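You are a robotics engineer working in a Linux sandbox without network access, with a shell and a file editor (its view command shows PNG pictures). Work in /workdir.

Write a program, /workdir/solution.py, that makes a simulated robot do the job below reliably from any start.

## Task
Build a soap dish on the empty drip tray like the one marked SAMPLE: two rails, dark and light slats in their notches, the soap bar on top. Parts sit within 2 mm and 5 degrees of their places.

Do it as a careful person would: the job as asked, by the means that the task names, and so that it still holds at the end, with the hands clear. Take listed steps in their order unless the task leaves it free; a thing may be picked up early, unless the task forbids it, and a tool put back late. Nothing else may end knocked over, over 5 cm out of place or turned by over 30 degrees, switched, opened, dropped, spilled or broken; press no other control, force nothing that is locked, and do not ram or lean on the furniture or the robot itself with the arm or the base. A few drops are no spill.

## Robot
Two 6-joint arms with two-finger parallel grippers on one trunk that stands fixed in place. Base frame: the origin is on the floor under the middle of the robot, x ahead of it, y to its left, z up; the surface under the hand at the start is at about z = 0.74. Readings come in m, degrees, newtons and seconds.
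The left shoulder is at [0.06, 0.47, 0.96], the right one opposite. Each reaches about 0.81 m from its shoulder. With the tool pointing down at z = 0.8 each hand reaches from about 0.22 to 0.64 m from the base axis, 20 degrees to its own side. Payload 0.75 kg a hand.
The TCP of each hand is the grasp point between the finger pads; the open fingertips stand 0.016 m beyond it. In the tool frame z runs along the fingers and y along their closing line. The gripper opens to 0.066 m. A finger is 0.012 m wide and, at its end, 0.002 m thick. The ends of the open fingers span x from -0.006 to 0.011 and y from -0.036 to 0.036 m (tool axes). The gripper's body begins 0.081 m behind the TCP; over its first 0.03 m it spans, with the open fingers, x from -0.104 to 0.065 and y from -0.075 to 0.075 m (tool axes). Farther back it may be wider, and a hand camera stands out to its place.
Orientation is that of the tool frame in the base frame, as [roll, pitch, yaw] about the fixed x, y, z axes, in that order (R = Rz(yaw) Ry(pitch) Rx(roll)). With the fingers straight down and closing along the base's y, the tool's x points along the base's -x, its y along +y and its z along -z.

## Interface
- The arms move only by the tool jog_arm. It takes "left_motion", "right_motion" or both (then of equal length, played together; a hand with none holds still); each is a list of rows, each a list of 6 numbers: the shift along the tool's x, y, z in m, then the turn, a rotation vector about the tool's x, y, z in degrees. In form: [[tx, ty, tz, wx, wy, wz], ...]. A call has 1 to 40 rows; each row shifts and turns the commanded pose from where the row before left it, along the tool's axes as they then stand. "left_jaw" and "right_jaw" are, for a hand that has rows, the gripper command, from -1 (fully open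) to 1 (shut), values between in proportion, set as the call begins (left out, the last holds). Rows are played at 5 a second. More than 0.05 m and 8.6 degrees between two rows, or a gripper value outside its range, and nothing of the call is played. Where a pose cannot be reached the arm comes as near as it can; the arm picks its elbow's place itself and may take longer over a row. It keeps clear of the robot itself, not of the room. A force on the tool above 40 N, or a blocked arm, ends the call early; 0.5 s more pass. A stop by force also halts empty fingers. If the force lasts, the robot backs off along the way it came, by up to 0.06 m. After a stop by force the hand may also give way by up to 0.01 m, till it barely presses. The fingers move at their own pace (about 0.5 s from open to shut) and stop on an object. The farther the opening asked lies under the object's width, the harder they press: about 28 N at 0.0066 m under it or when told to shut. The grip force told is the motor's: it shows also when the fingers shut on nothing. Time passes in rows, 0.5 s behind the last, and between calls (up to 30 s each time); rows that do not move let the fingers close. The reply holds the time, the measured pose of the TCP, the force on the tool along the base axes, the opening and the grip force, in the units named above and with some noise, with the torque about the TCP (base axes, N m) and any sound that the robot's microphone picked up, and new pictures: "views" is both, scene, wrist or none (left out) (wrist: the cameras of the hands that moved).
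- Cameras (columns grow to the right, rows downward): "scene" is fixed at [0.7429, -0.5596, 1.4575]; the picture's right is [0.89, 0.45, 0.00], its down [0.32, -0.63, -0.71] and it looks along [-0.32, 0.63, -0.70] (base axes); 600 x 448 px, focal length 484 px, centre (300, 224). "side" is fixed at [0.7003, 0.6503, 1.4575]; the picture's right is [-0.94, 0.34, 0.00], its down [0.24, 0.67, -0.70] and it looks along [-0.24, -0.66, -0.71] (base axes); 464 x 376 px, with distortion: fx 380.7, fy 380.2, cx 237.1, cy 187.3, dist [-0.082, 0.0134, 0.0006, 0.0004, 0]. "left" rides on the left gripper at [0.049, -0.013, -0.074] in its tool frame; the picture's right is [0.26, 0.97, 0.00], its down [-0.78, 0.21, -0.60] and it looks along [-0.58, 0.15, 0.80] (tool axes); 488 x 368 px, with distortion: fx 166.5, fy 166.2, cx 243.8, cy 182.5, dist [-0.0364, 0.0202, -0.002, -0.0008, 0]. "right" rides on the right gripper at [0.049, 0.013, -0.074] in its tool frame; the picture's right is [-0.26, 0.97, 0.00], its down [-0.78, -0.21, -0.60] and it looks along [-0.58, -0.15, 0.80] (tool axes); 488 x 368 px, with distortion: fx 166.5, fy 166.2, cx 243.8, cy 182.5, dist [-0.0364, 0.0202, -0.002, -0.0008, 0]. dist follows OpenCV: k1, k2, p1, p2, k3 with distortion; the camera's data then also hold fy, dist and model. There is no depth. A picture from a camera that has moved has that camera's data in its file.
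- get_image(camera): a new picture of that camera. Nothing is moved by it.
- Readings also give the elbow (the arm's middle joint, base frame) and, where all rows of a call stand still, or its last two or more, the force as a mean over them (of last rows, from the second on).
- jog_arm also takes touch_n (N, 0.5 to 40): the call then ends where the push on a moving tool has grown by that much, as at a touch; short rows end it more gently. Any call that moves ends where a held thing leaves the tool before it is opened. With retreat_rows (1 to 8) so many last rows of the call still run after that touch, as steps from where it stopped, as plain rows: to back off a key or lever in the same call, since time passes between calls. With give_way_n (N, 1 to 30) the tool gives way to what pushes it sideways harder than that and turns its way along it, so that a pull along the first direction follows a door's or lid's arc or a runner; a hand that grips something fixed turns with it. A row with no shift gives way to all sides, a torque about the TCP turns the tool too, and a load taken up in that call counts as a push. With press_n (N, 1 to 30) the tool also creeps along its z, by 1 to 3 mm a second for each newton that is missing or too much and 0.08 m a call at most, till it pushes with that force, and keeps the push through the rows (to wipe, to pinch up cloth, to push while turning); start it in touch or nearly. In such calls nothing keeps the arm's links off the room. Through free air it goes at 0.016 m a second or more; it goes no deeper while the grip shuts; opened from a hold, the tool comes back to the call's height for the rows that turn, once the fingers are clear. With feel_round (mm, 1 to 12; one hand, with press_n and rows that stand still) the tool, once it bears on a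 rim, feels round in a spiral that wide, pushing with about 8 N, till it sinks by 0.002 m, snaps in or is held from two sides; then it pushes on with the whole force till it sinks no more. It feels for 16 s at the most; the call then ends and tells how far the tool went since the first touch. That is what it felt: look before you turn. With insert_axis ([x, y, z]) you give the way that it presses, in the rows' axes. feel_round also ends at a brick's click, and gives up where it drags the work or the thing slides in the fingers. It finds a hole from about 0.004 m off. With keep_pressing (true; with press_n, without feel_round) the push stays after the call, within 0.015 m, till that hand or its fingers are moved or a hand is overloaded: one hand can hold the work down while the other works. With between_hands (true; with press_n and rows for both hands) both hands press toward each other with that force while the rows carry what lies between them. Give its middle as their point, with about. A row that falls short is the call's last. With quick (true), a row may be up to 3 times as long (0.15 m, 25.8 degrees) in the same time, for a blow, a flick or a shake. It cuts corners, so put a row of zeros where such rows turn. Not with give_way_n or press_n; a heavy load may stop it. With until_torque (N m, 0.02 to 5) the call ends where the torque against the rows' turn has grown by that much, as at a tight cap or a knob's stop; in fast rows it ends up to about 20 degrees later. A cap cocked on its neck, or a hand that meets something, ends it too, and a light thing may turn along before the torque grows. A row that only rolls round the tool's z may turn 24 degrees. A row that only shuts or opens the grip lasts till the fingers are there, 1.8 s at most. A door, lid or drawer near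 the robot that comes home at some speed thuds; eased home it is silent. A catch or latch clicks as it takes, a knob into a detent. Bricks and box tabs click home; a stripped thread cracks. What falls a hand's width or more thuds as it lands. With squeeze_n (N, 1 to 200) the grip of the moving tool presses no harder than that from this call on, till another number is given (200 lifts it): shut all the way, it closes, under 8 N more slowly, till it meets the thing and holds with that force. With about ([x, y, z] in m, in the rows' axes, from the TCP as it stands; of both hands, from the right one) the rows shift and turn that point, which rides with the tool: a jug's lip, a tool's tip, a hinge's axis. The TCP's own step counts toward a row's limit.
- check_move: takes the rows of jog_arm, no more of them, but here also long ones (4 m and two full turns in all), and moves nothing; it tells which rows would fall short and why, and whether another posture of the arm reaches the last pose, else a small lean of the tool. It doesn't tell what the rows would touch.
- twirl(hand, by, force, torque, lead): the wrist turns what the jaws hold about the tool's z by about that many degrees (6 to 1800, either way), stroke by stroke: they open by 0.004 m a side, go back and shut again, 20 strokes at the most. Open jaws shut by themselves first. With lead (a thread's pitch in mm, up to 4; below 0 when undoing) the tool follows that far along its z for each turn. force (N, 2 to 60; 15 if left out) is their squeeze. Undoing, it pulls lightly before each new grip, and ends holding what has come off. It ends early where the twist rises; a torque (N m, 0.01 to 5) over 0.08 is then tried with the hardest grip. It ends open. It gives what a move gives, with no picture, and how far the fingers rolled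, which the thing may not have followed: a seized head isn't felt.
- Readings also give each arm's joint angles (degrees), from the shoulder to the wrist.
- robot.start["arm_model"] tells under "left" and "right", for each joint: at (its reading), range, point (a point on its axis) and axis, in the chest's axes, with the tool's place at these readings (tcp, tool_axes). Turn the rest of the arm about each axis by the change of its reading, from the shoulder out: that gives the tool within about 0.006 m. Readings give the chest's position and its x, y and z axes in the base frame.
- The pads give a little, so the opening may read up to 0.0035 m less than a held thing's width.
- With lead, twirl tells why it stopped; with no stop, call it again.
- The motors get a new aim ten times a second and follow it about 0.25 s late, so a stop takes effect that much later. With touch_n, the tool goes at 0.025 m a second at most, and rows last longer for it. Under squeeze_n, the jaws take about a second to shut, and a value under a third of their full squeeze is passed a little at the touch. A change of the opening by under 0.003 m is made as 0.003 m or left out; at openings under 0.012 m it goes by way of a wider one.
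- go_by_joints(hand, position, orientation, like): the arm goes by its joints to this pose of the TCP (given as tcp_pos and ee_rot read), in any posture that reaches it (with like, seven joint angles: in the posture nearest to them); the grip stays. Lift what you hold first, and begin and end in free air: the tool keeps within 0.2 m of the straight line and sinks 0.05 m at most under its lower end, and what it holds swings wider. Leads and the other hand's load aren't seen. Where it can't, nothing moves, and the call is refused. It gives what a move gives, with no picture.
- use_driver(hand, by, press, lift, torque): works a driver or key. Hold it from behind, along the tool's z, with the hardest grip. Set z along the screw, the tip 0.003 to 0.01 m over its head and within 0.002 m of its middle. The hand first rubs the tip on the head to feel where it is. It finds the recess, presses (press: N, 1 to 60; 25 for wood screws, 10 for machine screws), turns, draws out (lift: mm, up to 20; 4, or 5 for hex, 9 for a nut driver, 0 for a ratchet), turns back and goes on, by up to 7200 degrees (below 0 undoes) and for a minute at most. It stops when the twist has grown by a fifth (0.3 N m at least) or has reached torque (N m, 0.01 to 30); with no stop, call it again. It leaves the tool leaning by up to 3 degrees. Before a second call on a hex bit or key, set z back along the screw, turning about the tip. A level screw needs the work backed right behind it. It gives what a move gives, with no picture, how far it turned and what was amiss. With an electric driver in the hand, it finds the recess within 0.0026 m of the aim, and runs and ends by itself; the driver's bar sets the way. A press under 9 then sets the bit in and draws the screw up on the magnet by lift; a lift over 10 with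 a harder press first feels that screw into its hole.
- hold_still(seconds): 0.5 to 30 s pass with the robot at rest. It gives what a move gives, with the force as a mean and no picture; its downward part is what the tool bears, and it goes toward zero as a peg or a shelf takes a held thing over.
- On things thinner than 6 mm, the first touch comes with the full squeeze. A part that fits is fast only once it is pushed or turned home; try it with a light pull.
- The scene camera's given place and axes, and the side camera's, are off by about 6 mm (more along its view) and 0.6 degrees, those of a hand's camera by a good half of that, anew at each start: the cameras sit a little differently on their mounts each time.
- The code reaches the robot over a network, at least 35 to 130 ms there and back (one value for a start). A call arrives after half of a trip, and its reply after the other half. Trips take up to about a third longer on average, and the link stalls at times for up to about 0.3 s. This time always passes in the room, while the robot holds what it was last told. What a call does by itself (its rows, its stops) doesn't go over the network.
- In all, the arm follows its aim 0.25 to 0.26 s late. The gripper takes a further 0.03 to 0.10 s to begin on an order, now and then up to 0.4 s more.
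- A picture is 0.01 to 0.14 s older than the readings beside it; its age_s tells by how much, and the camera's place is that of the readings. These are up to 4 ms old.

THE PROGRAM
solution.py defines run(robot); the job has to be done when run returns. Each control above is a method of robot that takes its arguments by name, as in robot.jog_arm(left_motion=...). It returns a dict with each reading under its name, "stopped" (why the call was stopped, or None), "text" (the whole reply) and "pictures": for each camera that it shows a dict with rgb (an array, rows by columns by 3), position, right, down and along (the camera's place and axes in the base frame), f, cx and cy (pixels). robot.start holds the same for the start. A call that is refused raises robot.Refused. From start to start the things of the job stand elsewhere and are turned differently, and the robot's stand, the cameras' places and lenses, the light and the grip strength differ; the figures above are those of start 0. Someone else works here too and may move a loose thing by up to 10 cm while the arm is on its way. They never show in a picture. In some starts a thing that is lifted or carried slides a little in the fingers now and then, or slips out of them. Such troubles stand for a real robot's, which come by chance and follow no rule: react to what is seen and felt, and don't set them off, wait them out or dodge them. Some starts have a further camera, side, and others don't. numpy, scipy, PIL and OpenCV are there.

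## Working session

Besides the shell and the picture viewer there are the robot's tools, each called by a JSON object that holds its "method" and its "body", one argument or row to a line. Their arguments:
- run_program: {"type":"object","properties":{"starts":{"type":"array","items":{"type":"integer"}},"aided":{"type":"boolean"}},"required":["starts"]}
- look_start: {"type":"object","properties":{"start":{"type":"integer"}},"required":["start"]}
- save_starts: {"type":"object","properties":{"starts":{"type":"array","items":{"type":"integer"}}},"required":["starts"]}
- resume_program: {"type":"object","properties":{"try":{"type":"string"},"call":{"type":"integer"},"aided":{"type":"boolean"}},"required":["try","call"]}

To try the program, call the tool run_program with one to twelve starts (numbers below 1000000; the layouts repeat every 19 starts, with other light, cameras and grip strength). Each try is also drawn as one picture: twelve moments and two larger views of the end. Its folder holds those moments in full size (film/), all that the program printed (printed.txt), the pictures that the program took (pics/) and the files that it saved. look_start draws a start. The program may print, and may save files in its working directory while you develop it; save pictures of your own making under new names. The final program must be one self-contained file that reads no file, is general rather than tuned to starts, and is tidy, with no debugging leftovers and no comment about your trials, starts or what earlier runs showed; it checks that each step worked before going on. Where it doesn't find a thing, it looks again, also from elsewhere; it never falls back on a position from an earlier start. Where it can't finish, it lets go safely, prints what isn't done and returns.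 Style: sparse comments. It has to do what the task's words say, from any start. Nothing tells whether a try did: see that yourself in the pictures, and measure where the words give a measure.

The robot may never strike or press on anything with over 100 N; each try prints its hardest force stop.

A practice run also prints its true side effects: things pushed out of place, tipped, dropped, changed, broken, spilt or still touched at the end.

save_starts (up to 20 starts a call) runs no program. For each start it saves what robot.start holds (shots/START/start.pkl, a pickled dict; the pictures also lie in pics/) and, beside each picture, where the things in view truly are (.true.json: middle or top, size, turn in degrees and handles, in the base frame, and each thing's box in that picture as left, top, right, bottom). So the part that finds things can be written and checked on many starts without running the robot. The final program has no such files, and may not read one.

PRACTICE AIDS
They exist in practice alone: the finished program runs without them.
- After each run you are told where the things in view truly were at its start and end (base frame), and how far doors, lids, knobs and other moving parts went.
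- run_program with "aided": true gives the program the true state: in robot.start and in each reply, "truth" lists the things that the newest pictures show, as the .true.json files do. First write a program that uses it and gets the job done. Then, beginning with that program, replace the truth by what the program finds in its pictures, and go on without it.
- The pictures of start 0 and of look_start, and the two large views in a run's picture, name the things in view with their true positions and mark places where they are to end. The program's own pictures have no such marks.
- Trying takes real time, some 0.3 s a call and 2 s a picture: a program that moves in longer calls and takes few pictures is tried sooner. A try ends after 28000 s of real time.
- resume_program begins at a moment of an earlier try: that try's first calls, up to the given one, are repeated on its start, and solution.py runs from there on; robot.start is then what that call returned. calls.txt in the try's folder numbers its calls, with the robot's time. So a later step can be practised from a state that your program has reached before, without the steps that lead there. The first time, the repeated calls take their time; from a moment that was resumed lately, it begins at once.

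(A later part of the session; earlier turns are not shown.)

```bash
cd /workdir && cat src/d_plan.py && cat dev/t70.py && cat dev/final.sh
```

```text
# ---------------------------------------------------------------- room for the hand

def cloud(corners, spacing):
    """Points on the lines between all the corners of a convex lump (mm)."""
    corners = np.array(corners, float)
    points = np.concatenate([np.linspace(a, b, int(np.linalg.norm(b - a) / spacing) + 2)
                             for k, a in enumerate(corners) for b in corners[:k]])
    return points[np.unique(np.round(points / spacing), axis=0, return_index=True)[1]] * MM


def brick(xs, ys, zs):
    return [(x, y, z) for x in xs for y in ys for z in zs]


FINGER = np.concatenate([MM * np.array(brick((-1, 10), (0, 2.6), (16.5,))), cloud(FINGER_LUMPS[0] / MM, 7),
                         cloud(brick((-25, 27), (7, 36), (-68, -45)), 18)])
PALM = np.concatenate([cloud(brick((-25, 25), (-75, 75), (-111, -81)), 20), cloud(brick((35, 65), (-25, 25), (-95, -65)), 20),
                       cloud(brick((-30, 30), (-35, 35), (-215, -111)), 30),
                       cloud([(x, y, z) for y in (-22, 22) for x, z in ((-103, -95), (-63, -113), (-112, -117))], 12)])
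TIP = np.array([4.5, 0, 16.5]) * MM
Box = namedtuple("Box", "half pose")
STAND = [Box(np.array([0.3, 0.7, 0.03]), shift(-0.11, 0, 0.81)), Box(np.array([0.1, 0.06, 0.5]), shift(-0.02, 0, 1.2)),
         *(Box(np.array([0.1, 0.1, 0.1]), shift(0.06, y, 0.92)) for y in (-0.47, 0.47))]


def hand_points(opening):
    return np.concatenate([both_fingers(FINGER, opening), PALM])


def clearance(points, poses, boxes):
    """The least distance between the boxes and points that ride along the poses."""
    points = np.concatenate([apply(pose, points) for pose in poses])
    least = 1.0
    for half, pose in boxes:
        out = np.maximum(abs((points - pose[:3, 3]) @ pose[:3, :3]) - half, 0)
        least = min(least, np.sqrt((out * out).sum(1).min()))
    return least


def raised(pose, height):
    return shift(z=height) @ pose


def facing(way, lean):
    """The tool's axes, leaning toward a heading with the hand camera ahead."""
    return turn("z", way) @ turn("y", -lean) @ turn("x", np.pi)


def grasp(along, height, lean, roll=0.0):
    """The tool in a part's frame, the fingertips that far along it and that far above its middle."""
    return shift(along, 0, height) @ turn("x", roll) @ facing(0, lean) @ shift(*-TIP)


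def lean_of(hold):
    return np.arctan2(hold[0, 2], -hold[2, 2])


def squared(hold, most=np.pi):
    """The nearest grasp that has the pads flat on the part's sides and leans by so much at most."""
    return grasp(*apply(hold, TIP)[::2], np.clip(lean_of(hold), -most, most))


def tipped(shape, roll):
    """Tips a part over its lower long edge."""
    edge = shape.half * [0, -np.sign(roll), -1]
    return shift(*edge) @ turn("x", roll) @ shift(*-edge)


def roll_of(pose):
    return np.arctan2(pose[2, 1], pose[2, 2])


def levelled(pose):
    return pose @ turn("x", -roll_of(pose))


def ends(pose):
    return pose, pose @ turn("z", np.pi)


def nearer_end(pose, like):
    return max(ends(pose), key=lambda end: end[:3, 0] @ like[:3, 0])


def swing(side, start, goal, laps):
    """Poses that take the wrist round the shoulder and turn the tool about the vertical."""
    ends, leans = [], []
    for pose in (start, goal):
        w = pose[:3, 3] - pose[:3, 2] * TOOL - shoulder(side)
        yaw = np.arctan2(pose[1, 1], pose[0, 1])
        ends.append(np.array([np.hypot(w[0], w[1]), np.arctan2(w[1], w[0]), w[2], yaw]))
        leans.append(turn("z", -yaw) @ frame(pose[:3, :3]))
    change = ends[1] - ends[0]
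    change[3] = wrap(change[3]) + 2 * np.pi * laps
    bend = np.linalg.norm(log(inv(leans[0]) @ leans[1])[3:])
    count = int(max((abs(change) / [0.035, 4 * DEG, 0.035, 7.5 * DEG]).max(), bend / (6 * DEG))) + 2
    poses = []
    for share in np.arange(1, count + 1) / count:
        radius, azimuth, z, yaw = ends[0] + change * share
        wrist = shoulder(side) + [radius * np.cos(azimuth), radius * np.sin(azimuth), z]
        poses.append(shift(*wrist) @ turn("z", yaw) @ between(*leans, share) @ shift(z=TOOL))
    return poses


def column(pose, height):
    count = int(abs(height) / 0.025) + 1
    return [raised(pose, height * k / count) for k in range(count + 1)]


def route(hand, goal, points, boxes):
    """Joint angles along the lowest clear way to the goal: up, round and down, with pauses for the arm to catch up."""
    start, low, high = hand.pose, np.minimum(Q_MIN, hand.q) - DEG, np.maximum(Q_MAX, hand.q) + DEG

    def joined(up, across, down):
        return np.array(up[1:] + up[-1:] * 2 + across + down[-1:] + down[::-1])

    for margin in (28 * MM, 16 * MM):
        for level, laps in product(TABLE + np.array([0.062, 0.08, 0.1, 0.13, 0.17, 0.22]), (0, 1, -1)):
            up, down = (column(pose, max(level - pose[2, 3], 0)) for pose in (start, goal))
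            across = swing(hand.side, up[-1], down[-1], laps)
            path = joined(*([hand.joints(pose) for pose in poses] for poses in (up, across, down)))
            if (path >= low).all() and (path <= high).all() and abs(np.diff(path, axis=0)).max() < 30 * DEG:
                if clearance(points, across, boxes) > margin:
                    return path
        up, down = (column(pose, max(TABLE + 0.24 - pose[2, 3], 0)) for pose in (start, goal))
        up, down = ([q for q in map(hand.joints, poses) if q[2] > Q_MIN[2] - DEG] for poses in (up, down))
        aloft = np.r_[min((up[-1][0] + down[-1][0]) / 2, 45 * DEG), 15 * DEG, 85 * DEG]
        for stops in ([up[-1], down[-1]], [up[-1], np.r_[aloft, up[-1][3:]], np.r_[aloft, down[-1][3:]], down[-1]]):
            across = [q for a, b in zip(stops, stops[1:]) for q in np.linspace(a, b, int(abs(b - a).max() / (4 * DEG)) + 2)[1:]]
            if clearance(points, [hand.pose_at(q) for q in across], boxes) > margin:
                return joined(up, across, down)
    raise NoWay(f"the {hand.name} arm has no clear way")
exec(open('/workdir/dev/common.py').read()); montage_=montage
exec(open('/workdir/dev/tr.py').read())
class Rb:
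    class Refused(Exception): pass
for st in ('155','157'):
    JOB.clear(); job=load_state(Rb(),'/workdir/runs/048_start72/state%s.pkl'%st); w=job.world
    hand=job.hands[1]
    print('q',hand.q/DEG,'err',hand.error[:6]/DEG)
    move=choose(w,job.busy); part=move.part; part.face(move.start)
    goal=levelled(part.pose)@shift(z=40*MM)@move.hold
    print(' goal',hand.joints(goal)/DEG,' grasp',hand.joints(levelled(part.pose)@move.hold)/DEG)
    path=route(hand,goal,hand_points(part.opening),[TABLE_TOP,*w.boxes()])
    print((path/DEG).round(0).astype(int)[-16:])
#!/bin/bash
cd /workdir; cat src/[a-z]_*.py | grep -v '^ *trace(' > solution.py
python3 - <<'P'
import ast,re,collections
s=open('solution.py').read(); t=ast.parse(s)
words=collections.Counter(re.findall(r'[A-Za-z_]\w*',s))
names=[n.name for n in ast.walk(t) if isinstance(n,(ast.FunctionDef,ast.ClassDef))]
names+=[n.id for a in t.body if isinstance(a,ast.Assign) for n in ast.walk(a) if isinstance(n,ast.Name) and isinstance(n.ctx,ast.Store)]
names+=[x.asname or x.name for a in t.body if isinstance(a,(ast.Import,ast.ImportFrom)) for x in a.names]
print('unused globals',[n for n in set(names) if words[n]<2])
for f in ast.walk(t):
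    if isinstance(f,ast.FunctionDef):
        st={n.id for n in ast.walk(f) if isinstance(n,ast.Name) and isinstance(n.ctx,ast.Store)}|{a.arg for a in f.args.args}
        ld={n.id for n in ast.walk(f) if isinstance(n,ast.Name) and isinstance(n.ctx,ast.Load)}
        u=st-ld-{'_','self'}
        if u: print('unused locals',f.name,u)
at=collections.Counter(n.attr for n in ast.walk(t) if isinstance(n,ast.Attribute) and isinstance(n.ctx,ast.Load))
print('unused attributes',{n.attr for n in ast.walk(t) if isinstance(n,ast.Attribute) and isinstance(n.ctx,ast.Store)}-set(at))
print(len(s.split('\n')),'lines; longest',max(map(len,s.split('\n'))), 'trace' in s, 'truth"' in s)
P
```

```bash
cd /workdir && cat src/a_geom.py src/c_arm.py
```

```text
"""Builds the soap dish on the drip tray: two rails, five slats and the soap bar."""
from collections import Counter, namedtuple
from contextlib import suppress
from copy import copy
from functools import cached_property
from itertools import product

import cv2
import numpy as np
from scipy.spatial.distance import cdist
from scipy.spatial.transform import Rotation

MM = 1e-3
DEG = np.pi / 180
TABLE = 0.74


# ---------------------------------------------------------------- poses

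def rot(axis, angle):
    c, s = np.cos(angle), np.sin(angle)
    return np.array({"x": [[1, 0, 0], [0, c, -s], [0, s, c]], "y": [[c, 0, s], [0, 1, 0], [-s, 0, c]],
                     "z": [[c, -s, 0], [s, c, 0], [0, 0, 1]]}[axis])


def frame(R=np.eye(3), p=(0, 0, 0)):
    T = np.eye(4)
    T[:3, :3], T[:3, 3] = R, p
    return T


def shift(x=0.0, y=0.0, z=0.0):
    return frame(p=(x, y, z))


def turn(axis, angle):
    return frame(rot(axis, angle))


def inv(T):
    return frame(T[:3, :3].T, -T[:3, :3].T @ T[:3, 3])


def apply(T, points):
    return np.asarray(points) @ T[:3, :3].T + T[:3, 3]


def exp(v):
    return frame(cv2.Rodrigues(np.array(v[3:6], float))[0], v[:3])


def log(T):
    return np.r_[T[:3, 3], Rotation.from_matrix(T[:3, :3]).as_rotvec()]


def exp_many(V):
    T = np.tile(np.eye(4), (len(V), 1, 1))
    T[:, :3, :3], T[:, :3, 3] = Rotation.from_rotvec(V[:, 3:]).as_matrix(), V[:, :3]
    return T


def on_table(x, y, yaw, height=0.0):
    return frame(rot("z", yaw), (x, y, TABLE + height))


def heading(T):
    return np.arctan2(T[1, 0], T[0, 0])


def apart(a, b):
    return np.linalg.norm(a[:2, 3] - b[:2, 3])


def wrap(angle, period=2 * np.pi):
    return (angle + period / 2) % period - period / 2


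def spread(x, y, z, rx, ry, rz):
    """Standard deviations of a pose, from millimetres and degrees."""
    return np.r_[np.array([x, y, z]) * MM, np.array([rx, ry, rz]) * DEG]


# ---------------------------------------------------------------- shapes

class Shape:
    """A box with box-shaped cuts, centred on its origin, x along its length (given in mm)."""

    def __init__(self, size, cuts=(), spacing=3.5):
        self.half = np.array(size) * MM / 2
        cuts = np.clip(np.array(cuts, float).reshape(-1, 2, 3) * MM, -self.half, self.half)
        grid = [np.unique(np.r_[-self.half[a], self.half[a], cuts[:, :, a].ravel()]) for a in range(3)]
        mids = np.stack(np.meshgrid(*[(g[1:] + g[:-1]) / 2 for g in grid], indexing="ij"), -1)
        solid = np.ones(mids.shape[:3], bool)
        for lo, hi in cuts:
            solid &= ~((mids > lo) & (mids < hi)).all(-1)
        self.boxes = np.array([[[grid[a][i[a] + k] for a in range(3)] for k in (0, 1)]
                               for i in np.argwhere(solid)])
        edges = []
        for a in range(3):
            b, c = (a + 1) % 3, (a + 2) % 3
            cells = np.pad(solid, 1).transpose(a, b, c)
            for j, k in np.ndindex(len(grid[b]), len(grid[c])):
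                around = cells[:, j:j + 2, k:k + 2].reshape(-1, 4)
                code = around @ [1, 2, 4, 8] * (around.sum(1) % 2)
                breaks = np.flatnonzero(np.diff(code))
                for i0, i1 in zip(breaks[:-1], breaks[1:]):
                    if code[i1]:
                        edge = np.zeros((2, 3))
                        edge[:, a], edge[:, b], edge[:, c] = grid[a][[i0, i1]], grid[b][j], grid[c][k]
                        edges.append(edge)
        self.edges = np.array(edges)
        self.corners = self.half * (np.array(list(np.ndindex(2, 2, 2))) * 2 - 1)
        ticks = [np.linspace(-h, h, 2 * int(2 * h / spacing / MM + 0.5) + 1)[1::2] for h in self.half]
        skin = []
        for a, axis in enumerate(np.eye(3)):
            points = np.array(list(product(*ticks[:a], grid[a], *ticks[a + 1:])))
            below, above = (np.pad(solid, 1)[tuple(map(np.searchsorted, grid, (points + k * axis).T))] for k in (-1e-5, 1e-5))
            skin.append(np.c_[points, np.outer(below * 1 - above, axis)][below != above])
        self.skin, self.outward = np.hsplit(np.vstack(skin), 2)


RAIL_OFFSET = 27 * MM
NOTCH_PITCH = 26 * MM
NOTCH_DEPTH = 5 * MM
GROOVE_DEPTH = 8 * MM
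TRAY = Shape((148, 96, 16), [[(-64.8, low, 0.2), (64.8, high, 9)] for low, high in ((-32.7, -21.3), (-16.3, 16.3), (21.3, 32.7))])
SURROUND = Shape((175.4, 123.4, 7.4), [[(-74.7, -48.7, -9), (74.7, 48.7, 9)]])
RAIL = Shape((128, 10, 20), [[(26 * k - 6.1, -9, 5), (26 * k + 6.1, 9, 11)] for k in range(-2, 3)])
SLAT = Shape((88, 11, 18), [[(27 * k - 5.7, -9, -10), (27 * k + 5.7, 9, -4)] for k in (-1, 1)])
SOAP = Shape((78, 54, 24))
SHAPES = {"tray": TRAY, "surround": SURROUND, "rail": RAIL, "slat": SLAT, "dark": SLAT, "light": SLAT, "soap": SOAP}
FLOOR = TRAY.half[2] - GROOVE_DEPTH
SLAT_BOTTOM = FLOOR + 2 * RAIL.half[2] - 2 * NOTCH_DEPTH
Body = namedtuple("Body", "kind pose")
EMPTY_TRAY = [Body("tray", np.eye(4)), Body("surround", shift(z=-4.3 * MM))]


def placed(bodies, pose):
    return [Body(kind, pose @ at) for kind, at in bodies]


def alone(kind, quarters=0):
    return [Body(kind, turn("x", quarters * np.pi / 2))]


def slat_seats(pattern):
    return [Body(kind, shift((k - 2) * NOTCH_PITCH, 0, SLAT_BOTTOM + SLAT.half[2]) @ turn("z", np.pi / 2))
            for k, kind in enumerate(pattern)]


def stages(pattern):
    """The places in the tray's frame, in the order of the work: the slats go in from the middle outward."""
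    rails = [Body("rail", shift(0, k * RAIL_OFFSET, FLOOR + RAIL.half[2])) for k in (-1, 1)]
    slats = slat_seats(pattern)
    return rails, slats[2:3], slats[1::2], slats[::4], [Body("soap", shift(z=SLAT_BOTTOM + 2 * SLAT.half[2] + SOAP.half[2]))]


DISH = [EMPTY_TRAY[0], *(body for stage in stages(["slat"] * 5) for body in stage)]


# ---------------------------------------------------------------- arm kinematics

SIDE = {"left": 1.0, "right": -1.0}
ELBOW = np.array([0.0595, 0.0, 0.3])
UPPER, BEND = np.linalg.norm(ELBOW), np.arctan2(ELBOW[0], ELBOW[2])
FORE, TOOL = 0.3, 0.1998
Q_MIN = np.array([-20, -40, 20, -110, 12, -170]) * DEG
Q_MAX = np.array([110, 68.5, 160, 110, 120, 170]) * DEG


def shoulder(side):
    return np.array([0.06, 0.47 * side, 0.96])


def links(side, q):
    """The elbow, the wrist and the tool's pose at joint angles q."""
    R = rot("z", -side * q[0]) @ rot("y", q[1])
    elbow = shoulder(side) + R @ ELBOW
    R = R @ rot("y", q[2])
    wrist = elbow + R[:, 2] * FORE
    R = R @ rot("z", -side * q[3]) @ rot("y", q[4]) @ rot("z", -side * q[5])
    return elbow, wrist, frame(R, wrist + R[:, 2] * TOOL)


def forward(side, q):
    return links(side, q)[2]


def solve(side, T):
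    """Joint angles for a tool pose, with the elbow up; beyond the arm's length the elbow comes out straight."""
    w = T[:3, 3] - T[:3, 2] * TOOL - shoulder(side)
    c = np.clip((w @ w - UPPER ** 2 - FORE ** 2) / (2 * UPPER * FORE), -1, 1)
    b = np.arccos(c)
    waist = np.arctan2(w[1], w[0])
    lift = np.arctan2(np.hypot(w[0], w[1]), w[2]) - np.arctan2(FORE * np.sin(b), UPPER + FORE * c) - BEND
    M = (rot("z", waist) @ rot("y", lift + b + BEND)).T @ T[:3, :3]
    return np.array([-side * waist, lift, b + BEND, -side * np.arctan2(M[1, 2], M[0, 2]),
                     np.arccos(np.clip(M[2, 2], -1, 1)), -side * np.arctan2(M[2, 1], -M[2, 0])])


# ---------------------------------------------------------------- hands

class Trouble(Exception):
    """A step did not work out."""


class NoWay(Trouble):
    """An arm has no clear way to its goal."""


OPEN = 66 * MM
# The readings' errors: six joint offsets, then the shift and turn of the arm's base against the tray.
ERROR_SPREAD = np.r_[np.array([1.0, 0.3, 0.3, 2.5, 1.5, 3.0]) * DEG, np.array([15, 15, 2]) * MM, 1.0 * DEG]
ERROR_DRIFT = np.r_[np.array([0.02, 0.02, 0.02, 0.08, 0.08, 0.08]) * DEG, np.array([0.3, 0.3, 0.15]) * MM, 0.01 * DEG]
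# What the model of the soft joints leaves open: a shift of the command, and six sags and six frictions.
TRIM_SPREAD = np.r_[np.full(3, 1.5 * MM), np.full(6, 0.15 * DEG), np.array([0.04, 0.12, 0.06, 0.04, 0.04, 0.04]) * DEG]
TRIM_DRIFT = np.r_[np.full(3, 0.2 * MM), np.array([2, 5, 4, 4, 4, 4, 1, 3, 1.5, 1, 1, 1]) * 0.01 * DEG]
REVERSAL = np.array([0.02, 0.08, 0.15, 0.05, 0.1, 0.1]) * DEG


def reachable(q):
    return bool((q >= Q_MIN).all() and (q <= Q_MAX).all())


def lag(q, way):
    """How far each joint's command has to lead it: against gravity, and against friction in the way that it goes."""
    upper, fore = np.sin(q[1] + BEND), np.sin(q[1] + q[2])
    sag = np.array([0, -0.83 * upper - 1.09 * fore, -0.22 * fore, 0, 0, 0])
    return (sag + way * np.array([0.15, 0.71 + 0.58 * upper, 0.31, 0.13, 0.17, 0.14])) * DEG


def kalman(state, doubt, miss, noise, rounds=1):
    """The state and its covariance after a measurement, given as a function of the state that ought to be zero."""
    new = state
    for _ in range(rounds):
        left = miss(new)
        J = np.stack([(miss(new + d) - left) / 1e-6 for d in np.eye(len(state)) * 1e-6], 1)
        gain = doubt @ J.T @ np.linalg.inv(J @ doubt @ J.T + noise)
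        new = state - gain @ (left + J @ (state - new))
    return new, doubt - gain @ J @ doubt


def between(a, b, share):
    """The pose that far along the straight way from a to b."""
    return a @ exp(log(inv(a) @ b) * share)


class Hand:
    """One arm, moved in true poses: the errors of its readings are learnt from pictures of the tray."""

    def __init__(self, robot, name):
        self.robot, self.name, self.side = robot, name, SIDE[name]
        self.error, self.doubt = np.zeros(10), np.diag(ERROR_SPREAD ** 2)
        self.take(robot.start)
        self.aim = self.learnt_at = self.read
        self.mount = inv(self.read) @ View(robot.start["pictures"][name]).given
        self.trim, self.trim_doubt, self.way = np.zeros(15), np.diag(TRIM_SPREAD ** 2), np.ones(6)
        self.load = self.hold = None
        self.adrift = True

    def take(self, reply):
        reading = {key[len(self.name) + 1:]: value for key, value in reply.items() if key.startswith(self.name)}
        self.read = frame(Rotation.from_euler("xyz", reading["ee_rot"], degrees=True).as_matrix(), reading["tcp_pos"])
        self.q = solve(self.side, self.read)
        self.gap, self.posture = reading["finger_gap"], reading["joint angles"]

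    def base(self, error):
        return shift(*shoulder(self.side)) @ frame(rot("z", error[9]), error[6:9]) @ shift(*-shoulder(self.side))

    def pose_at(self, q, error=None):
        error = self.error if error is None else error
        return self.base(error) @ forward(self.side, q + error[:6])

    @property
    def pose(self):
        return self.pose_at(self.q)

    def joints(self, pose):
        q = solve(self.side, inv(self.base(self.error)) @ pose) - self.error[:6]
        return np.r_[q[:5], wrap(q[5])]

    def anchor(self):
        """Rows are relative, and the commanded pose is not told at the start or after a stop: this sets it outright."""
        aim = self.command(self.q, 0)
        angles = Rotation.from_matrix(aim[:3, :3]).as_euler("xyz", degrees=True)
        with suppress(self.robot.Refused):
            reply = self.robot.go_by_joints(hand=self.name, position=aim[:3, 3].tolist(), orientation=angles.tolist(), like=self.posture)
            self.take(reply)
            self.aim, self.adrift = aim, bool(reply["stopped"])
            self.trim_doubt = self.trim_doubt + np.diag(TRIM_SPREAD ** 2)

    def play(self, aims, opening=None, rest=1, step=0.04, **options):
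        """Leads the commanded pose through aims, given as the arm reads them."""
        rows = []
        for aim in aims:
            way = log(inv(self.aim) @ aim)
            count = int(max(np.linalg.norm(way[:3]) / step, np.linalg.norm(way[3:]) / (8.4 * DEG))) + 1
            stops = [between(self.aim, aim, k / count) for k in range(count + 1)]
            rows += [(log(inv(a) @ b) / [1, 1, 1, DEG, DEG, DEG]).tolist() for a, b in zip(stops, stops[1:])]
            self.aim = aim
        rows += [[0.0] * 6] * rest
        if opening is not None:
            options[self.name + "_jaw"] = float(np.clip(1 - 2 * opening / OPEN, -1, 1))
        for k in range(0, len(rows), 40):
            reply = self.robot.jog_arm(**{self.name + "_motion": rows[k:k + 40]}, **options)
            self.take(reply)
            if reply["stopped"] or "short by" in reply["text"]:
                self.aim, self.adrift = self.read, True
                trace("short", self, reply["stopped"] or [line for line in reply["text"].split("\n") if "short by" in line])
                raise Trouble(f"the {self.name} arm was {reply['stopped'] or 'at the end of its reach'}")
        return reply

    def follow(self, path, opening=None, rest=1):
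        """Moves through joint angles, each joint led by its friction in the way that it goes."""
        way, furthest, aims = np.where(path[0] > self.q, 1, -1), self.q, []
        for q in [self.q, *path]:
            way = np.where((q - furthest) * way < -REVERSAL, -way, way)
            furthest = np.maximum(furthest * way, q * way) * way
            aims.append(self.command(q, way))
        self.play(aims, opening, rest)
        self.way = way

    def command(self, q, way, trim=None):
        offset, sag, friction = np.split(self.trim if trim is None else trim, (3, 9))
        return shift(*offset) @ forward(self.side, q + lag(q, way) + sag + friction * way)

    def adapt(self):
        """Learns from where the arm has come to rest in free air."""
        def miss(trim):
            return log(inv(self.command(self.q, self.way, trim)) @ self.aim)

        if not self.adrift:
            doubt = self.trim_doubt + np.diag(TRIM_DRIFT ** 2)
            noise = np.diag(spread(0.8, 0.8, 0.8, 0.2, 0.2, 0.2) ** 2) * max(np.linalg.norm(miss(self.trim)[:3]) / (3 * MM), 1) ** 2
            self.trim, self.trim_doubt = kalman(self.trim, doubt, miss, noise)

    def go(self, *poses, opening=None, step=4 * MM, rest=1):
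        """Moves straight from pose to pose; one that lies inside a thing presses on it."""
        path = []
        for start, pose in zip((self.pose, *poses), poses):
            way = log(inv(start) @ pose)
            count = int(max(np.linalg.norm(way[:3]) / step, np.linalg.norm(way[3:]) / (5 * DEG))) + 1
            path += [self.joints(between(start, pose, k / count)) for k in range(1, count + 1)]
        self.follow(path, opening, rest)

    def settle(self, pose, within=None, tries=5, step=4 * MM):
        """Goes to a pose in free air, again till it is within these distances along the tool's level axes."""
        for _ in range(tries):
            self.go(pose, step=step)
            self.adapt()
            trace("lag", self, pose)
            level = turn("z", np.arctan2(-pose[0, 1], pose[1, 1]))
            if within is None or (abs(apply(inv(level), self.pose[:3, 3] - pose[:3, 3])) < np.array(within) * MM).all():
                break

    def ease(self):
        """Takes the push out of the arm, so that friction holds it when the fingers open."""
        self.play([self.command(self.q, 0.7 * self.way)])

    def grip(self, opening, rest=3, **options):
        self.play([], opening, rest, **options)

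    def holds(self):
        self.grip(0, rest=3)
        return self.gap > 4 * MM

    def look(self):
        return self.place(View(self.play([], views="wrist")["pictures"][self.name]))

    def place(self, view):
        view.pose = self.pose @ self.mount
        view.blocked[:] = 0
        block_fingers(view, self.mount, self.gap)
        return view

    def learn(self, view, fit, truth, slack):
        """A Kalman update from a fitted thing whose pose is known but for the slack; returns how it shifts the view."""
        seen = self.mount @ inv(view.pose) @ fit.pose
        noise = 2 * np.linalg.inv(fit.information + np.eye(6)) + np.diag(slack ** 2)
        moved = np.linalg.norm(log(inv(self.learnt_at) @ self.read) / spread(40, 40, 40, 15, 15, 25))
        doubt, self.learnt_at = self.doubt + np.diag((ERROR_DRIFT * (1 + moved)) ** 2), self.read
        self.error, self.doubt = kalman(self.error, doubt, lambda error: log(inv(self.pose_at(self.q, error) @ seen) @ truth), noise, 3)
        return self.pose @ self.mount @ inv(view.pose)
```

```bash
cd /workdir && cat src/g_plan.py
```

```text
# ---------------------------------------------------------------- choosing the next move

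# How far under a part's top the fingertips go.
DEPTH = {RAIL: 6.5 * MM, SLAT: 7 * MM, SOAP: 13 * MM}
# Where along a part the fingers may hold it to set it in, with what each place costs.
HOLDS = {RAIL: {-10.5 * MM: 0, -36.5 * MM: 2.5}, SLAT: {2 * MM: 0, -5 * MM: 0.8, -12 * MM: 2.5}, SOAP: {0 * MM: 0, -12 * MM: 1}}
# Where the one hand holds a toppled part, and where the other takes it over.
HANDOVER = {RAIL: (-36.5 * MM, -36.5 * MM), SLAT: (-12 * MM, -32 * MM), SOAP: (-22 * MM, -22 * MM)}
# Up to which roll (degrees) a part goes in readily.
EASY_ROLL = {RAIL: 19, SLAT: 12, SOAP: 19}
LEANS = np.array([42, 38, 33, 27]) * DEG
PICK_ROLLS = np.array([0, 5, -5, 10, -10, 15, 20, 24, 28, 32, 36]) * DEG

Setting = namedtuple("Setting", "cost hand along lean goal roll seat")
Move = namedtuple("Move", "cost hand part start hold setting")


def inward(hand, pose):
    """The sign of the roll that tips a part's top toward the hand's shoulder."""
    return -np.sign(apply(inv(pose), shoulder(hand.side))[1])


def within_reach(hand, pose, spare=4 * MM):
    away = (pose[:3, 3] - shoulder(hand.side)) * [1, 1, 0]
    return all(reachable(hand.joints(shift(*step) @ pose)) for step in (unit(away) * spare, (0, 0, 0.04)))


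def room(world, tool, part):
    """What is left between the opened hand and everything but the part, on its way down to this pose."""
    poses, boxes = (tool, raised(tool, 12 * MM), raised(tool, 30 * MM)), world.boxes(part)
    return min(clearance(both_fingers(FINGER, part.opening), poses, boxes), clearance(PALM, poses, [TABLE_TOP, *boxes]) - 6 * MM)


def best_pick(world, hand, part, pose, along, lean):
    """The cheapest grasp at that place and lean, from either end of the part; None if there is none."""
    found = []
    for start in ends(levelled(pose)):
        for roll in PICK_ROLLS * inward(hand, start):
            lowest = 1.8 * MM + 5 * MM * np.sin(lean) + part.opening / 2 * abs(np.sin(roll)) - part.half[2]
            hold = grasp(along, max(part.half[2] - DEPTH[part.shape], lowest), lean, roll)
            if within_reach(hand, start @ hold):
                left = room(world, start @ hold, part)
                if left > (3 * MM if part.on_table else 0):
                    cost = (roll / (11 * DEG)) ** 2 * part.half[1] / min(part.half[1:]) + max(8 - left / MM, 0) * 0.4
                    found.append(Move(cost, hand, part, start, hold, None))
                    break
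    return min(found, key=lambda move: move.cost, default=None)


def all_settings(world, kind):
    """All the ways to hold a part over an empty place, each with the least roll that brings it within reach."""
    shape, found = SHAPES[kind], []
    seats = next((seats for seats in world.empty_seats() if any(seat.kind == kind for seat in seats)), [])
    boxes = [box for box in world.boxes() if apart(box.pose, world.tray) > 0.07]
    neighbours = [part.box for part in world.parts if part.seat and part.shape is shape]
    points = hand_points(min(2 * shape.half[1] + 9 * MM, OPEN))
    for hand, seat, (along, penalty), lean in product(world.hands, (seat for seat in seats if seat.kind == kind), HOLDS[shape].items(), LEANS):
        hold = grasp(along, shape.half[2] - DEPTH[shape], lean)
        for roll, goal in product(np.arange(0.1 if shape is SOAP else 10, 30, 1.5) * DEG, ends(world.tray @ seat.pose)):
            tool = goal @ tipped(shape, roll * inward(hand, goal)) @ hold
            if within_reach(hand, tool) and clearance(points, [tool], boxes) > 4 * MM:
                cost = np.interp(roll / DEG, (10, EASY_ROLL[shape], 30), (0, 0.5 * (EASY_ROLL[shape] - 10), 22))
                cost += penalty + 3 * abs(lean - 38 * DEG) + world.whim()
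                cost += max(4 - clearance(points, [tool], neighbours) / MM, 0) * 0.5
                found.append(Setting(cost, hand, along, lean, goal, roll * inward(hand, goal), seat))
                break
    return sorted(found, key=lambda setting: setting.cost)


def as_held(setting):
    """The setting with a little more roll, if the way that the part sits in the fingers puts it out of reach."""
    hand = setting.hand
    for roll in setting.roll + np.sign(setting.roll) * np.arange(0, 4.1, 0.5) * DEG:
        if within_reach(hand, setting.goal @ tipped(hand.load.shape, roll) @ hand.hold, 2.5 * MM):
            return setting._replace(roll=roll)
    return setting


def direct_moves(world, settings, part, pose):
    picks = {}
    for setting in settings:
        key = setting.hand, setting.along, setting.lean
        if key not in picks:
            picks[key] = best_pick(world, setting.hand, part, pose, setting.along, setting.lean)
        if picks[key]:
            yield picks[key]._replace(cost=setting.cost + picks[key].cost, setting=setting)


def resting_place(world, settings, hand, part, hold):
    """A free spot on which the hand can lay the part, with the cost of taking it on from there."""
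    spots = [on_table(x, y, yaw, part.half[2]) for x in np.arange(0.3, 0.53, 0.032)
             for y in np.arange(-0.256, 0.26, 0.032) for yaw in np.array([-60, -30, 0, 30, 60]) * DEG]
    points, boxes, best = part.skeleton, world.boxes(part), (np.inf, None)
    for spot in sorted(spots, key=lambda spot: apart(spot, part.pose)):
        for goal in ends(spot):
            if within_reach(hand, goal @ hold) and clearance(points, [spot], boxes) > 25 * MM and room(world, goal @ hold, part) > 8 * MM:
                cost = min((move.cost for move in direct_moves(world, settings[:4], part, goal)), default=30)
                best = min(best, (cost, goal), key=lambda place: place[0])
                if part.quarters or not settings or cost < settings[0].cost + 1:
                    return best
    return best


def side_move(world, settings, part):
    """Takes a part up to turn it over, or to lay it where it is easier to take on."""
    end = part.half[0] - 12 * MM
    places = HANDOVER[part.shape][:1] if part.quarters and part.on_table else (end / 2, 0, -end / 2, -end)
    moves = []
    for hand, along, lean in product(world.hands, places, np.array([0, 12, 24, 33, 42]) * DEG):
        move = best_pick(world, hand, part, part.pose, along, lean)
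        if move:
            moves.append(move._replace(cost=move.cost + 2 * abs(lean - 33 * DEG) + 10 * abs(along + 5 * MM) + world.whim()))
    best = None
    for move in sorted(moves, key=lambda move: move.cost)[:4]:
        cost, spot = resting_place(world, settings, move.hand, part, squared(move.hold))
        if spot is not None and (not best or move.cost + cost + 2.5 + 3 * part.moves < best.cost):
            best = move._replace(cost=move.cost + cost + 2.5 + 3 * part.moves)
            if part.quarters or not settings or cost < settings[0].cost + 1:
                break
    return best


def choose(world, busy):
    """Parts that lie askew on the tray or on others come first, then those for the open places."""
    kinds = {seat.kind for seat in world.open_seats()}
    strays = sorted((part for part in world.loose if not part.on_table), key=lambda part: -part.pose[2, 3])
    parts = strays[:1] or [part for part in world.loose if part.kind in kinds]
    settings = {kind: all_settings(world, kind) for kind in {part.kind for part in parts}}
    direct = len(strays) < 2 and all(part.misses < 2 for part in strays)
    moves = [move for part in parts if direct and part.kind in kinds and not part.quarters
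             for move in direct_moves(world, settings[part.kind], part, part.pose)]
    least = min((options[0].cost for options in settings.values() if options), default=0)
    if min((move.cost for move in moves), default=np.inf) > least + 2.5:
        moves += filter(None, (side_move(world, settings[part.kind], part) for part in parts))
    if not moves:
        raise Trouble(f"no {' or '.join(settings)} part can be reached")
    return min(moves, key=lambda move: move.cost + 0.3 * (move.hand is not busy))


def meeting(world, giver, taker, part):
    """Where the giver holds a toppled part out, the quarter turn by which it changes hands, and the taker's grasp."""
    best = -np.inf, None
    for quarter, x, z, yaw, roll, lean in product([k for k in (1, -1) if (k - part.quarters) % 4 != 2], (0.32, 0.37, 0.42, 0.47),
                                                  (0.13, 0.18), (70, 90, 110), (30, 45, 60), (30, 42)):
        place = on_table(x, 0, -giver.side * yaw * DEG, z) @ turn("x", -quarter * roll * DEG)
        hold = grasp(HANDOVER[part.shape][1], part.half[1] - DEPTH[part.shape], lean * DEG)
        tools = place @ giver.hold, place @ turn("x", quarter * np.pi / 2) @ turn("z", np.pi) @ hold
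        joints = [hand.joints(tool @ shift(z=back)) for hand, tool in zip((giver, taker), tools) for back in (0, -0.05)]
        margin = np.minimum(joints - Q_MIN, Q_MAX - joints).min()
        if margin > best[0] and clearance(hand_points(OPEN), tools, [TABLE_TOP, *world.boxes(part)]) > 25 * MM:
            best = margin, (place, quarter, hold)
    if best[0] < 0:
        raise Trouble("the hands have no place to meet")
    return best[1]


def viewpoint(world, hand, target, bearing=0.0, spin=0.0, distance=0.115, lean=30 * DEG):
    """A pose from which the hand's camera has the target in the clear half of its picture."""
    points, boxes = hand_points(OPEN), [TABLE_TOP, *world.boxes()]
    for aside, further, more in product(np.array([0, 20, -20]) * DEG, (0, 0.04, 0.09), np.array([0, 6, -6, 12, -15, 18, -25]) * DEG):
        way = np.arctan2(*(target - shoulder(hand.side))[1::-1]) + (bearing + aside) * hand.side
        pose = shift(*target) @ facing(way, lean + more) @ turn("z", spin * hand.side) @ shift(-0.022, 0, -distance - further)
        q = hand.joints(pose)
        if reachable(q) and q[1] < 62 * DEG and clearance(points, [pose], boxes) > 20 * MM:
            return pose
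    raise NoWay(f"the {hand.name} hand cannot look there")
```

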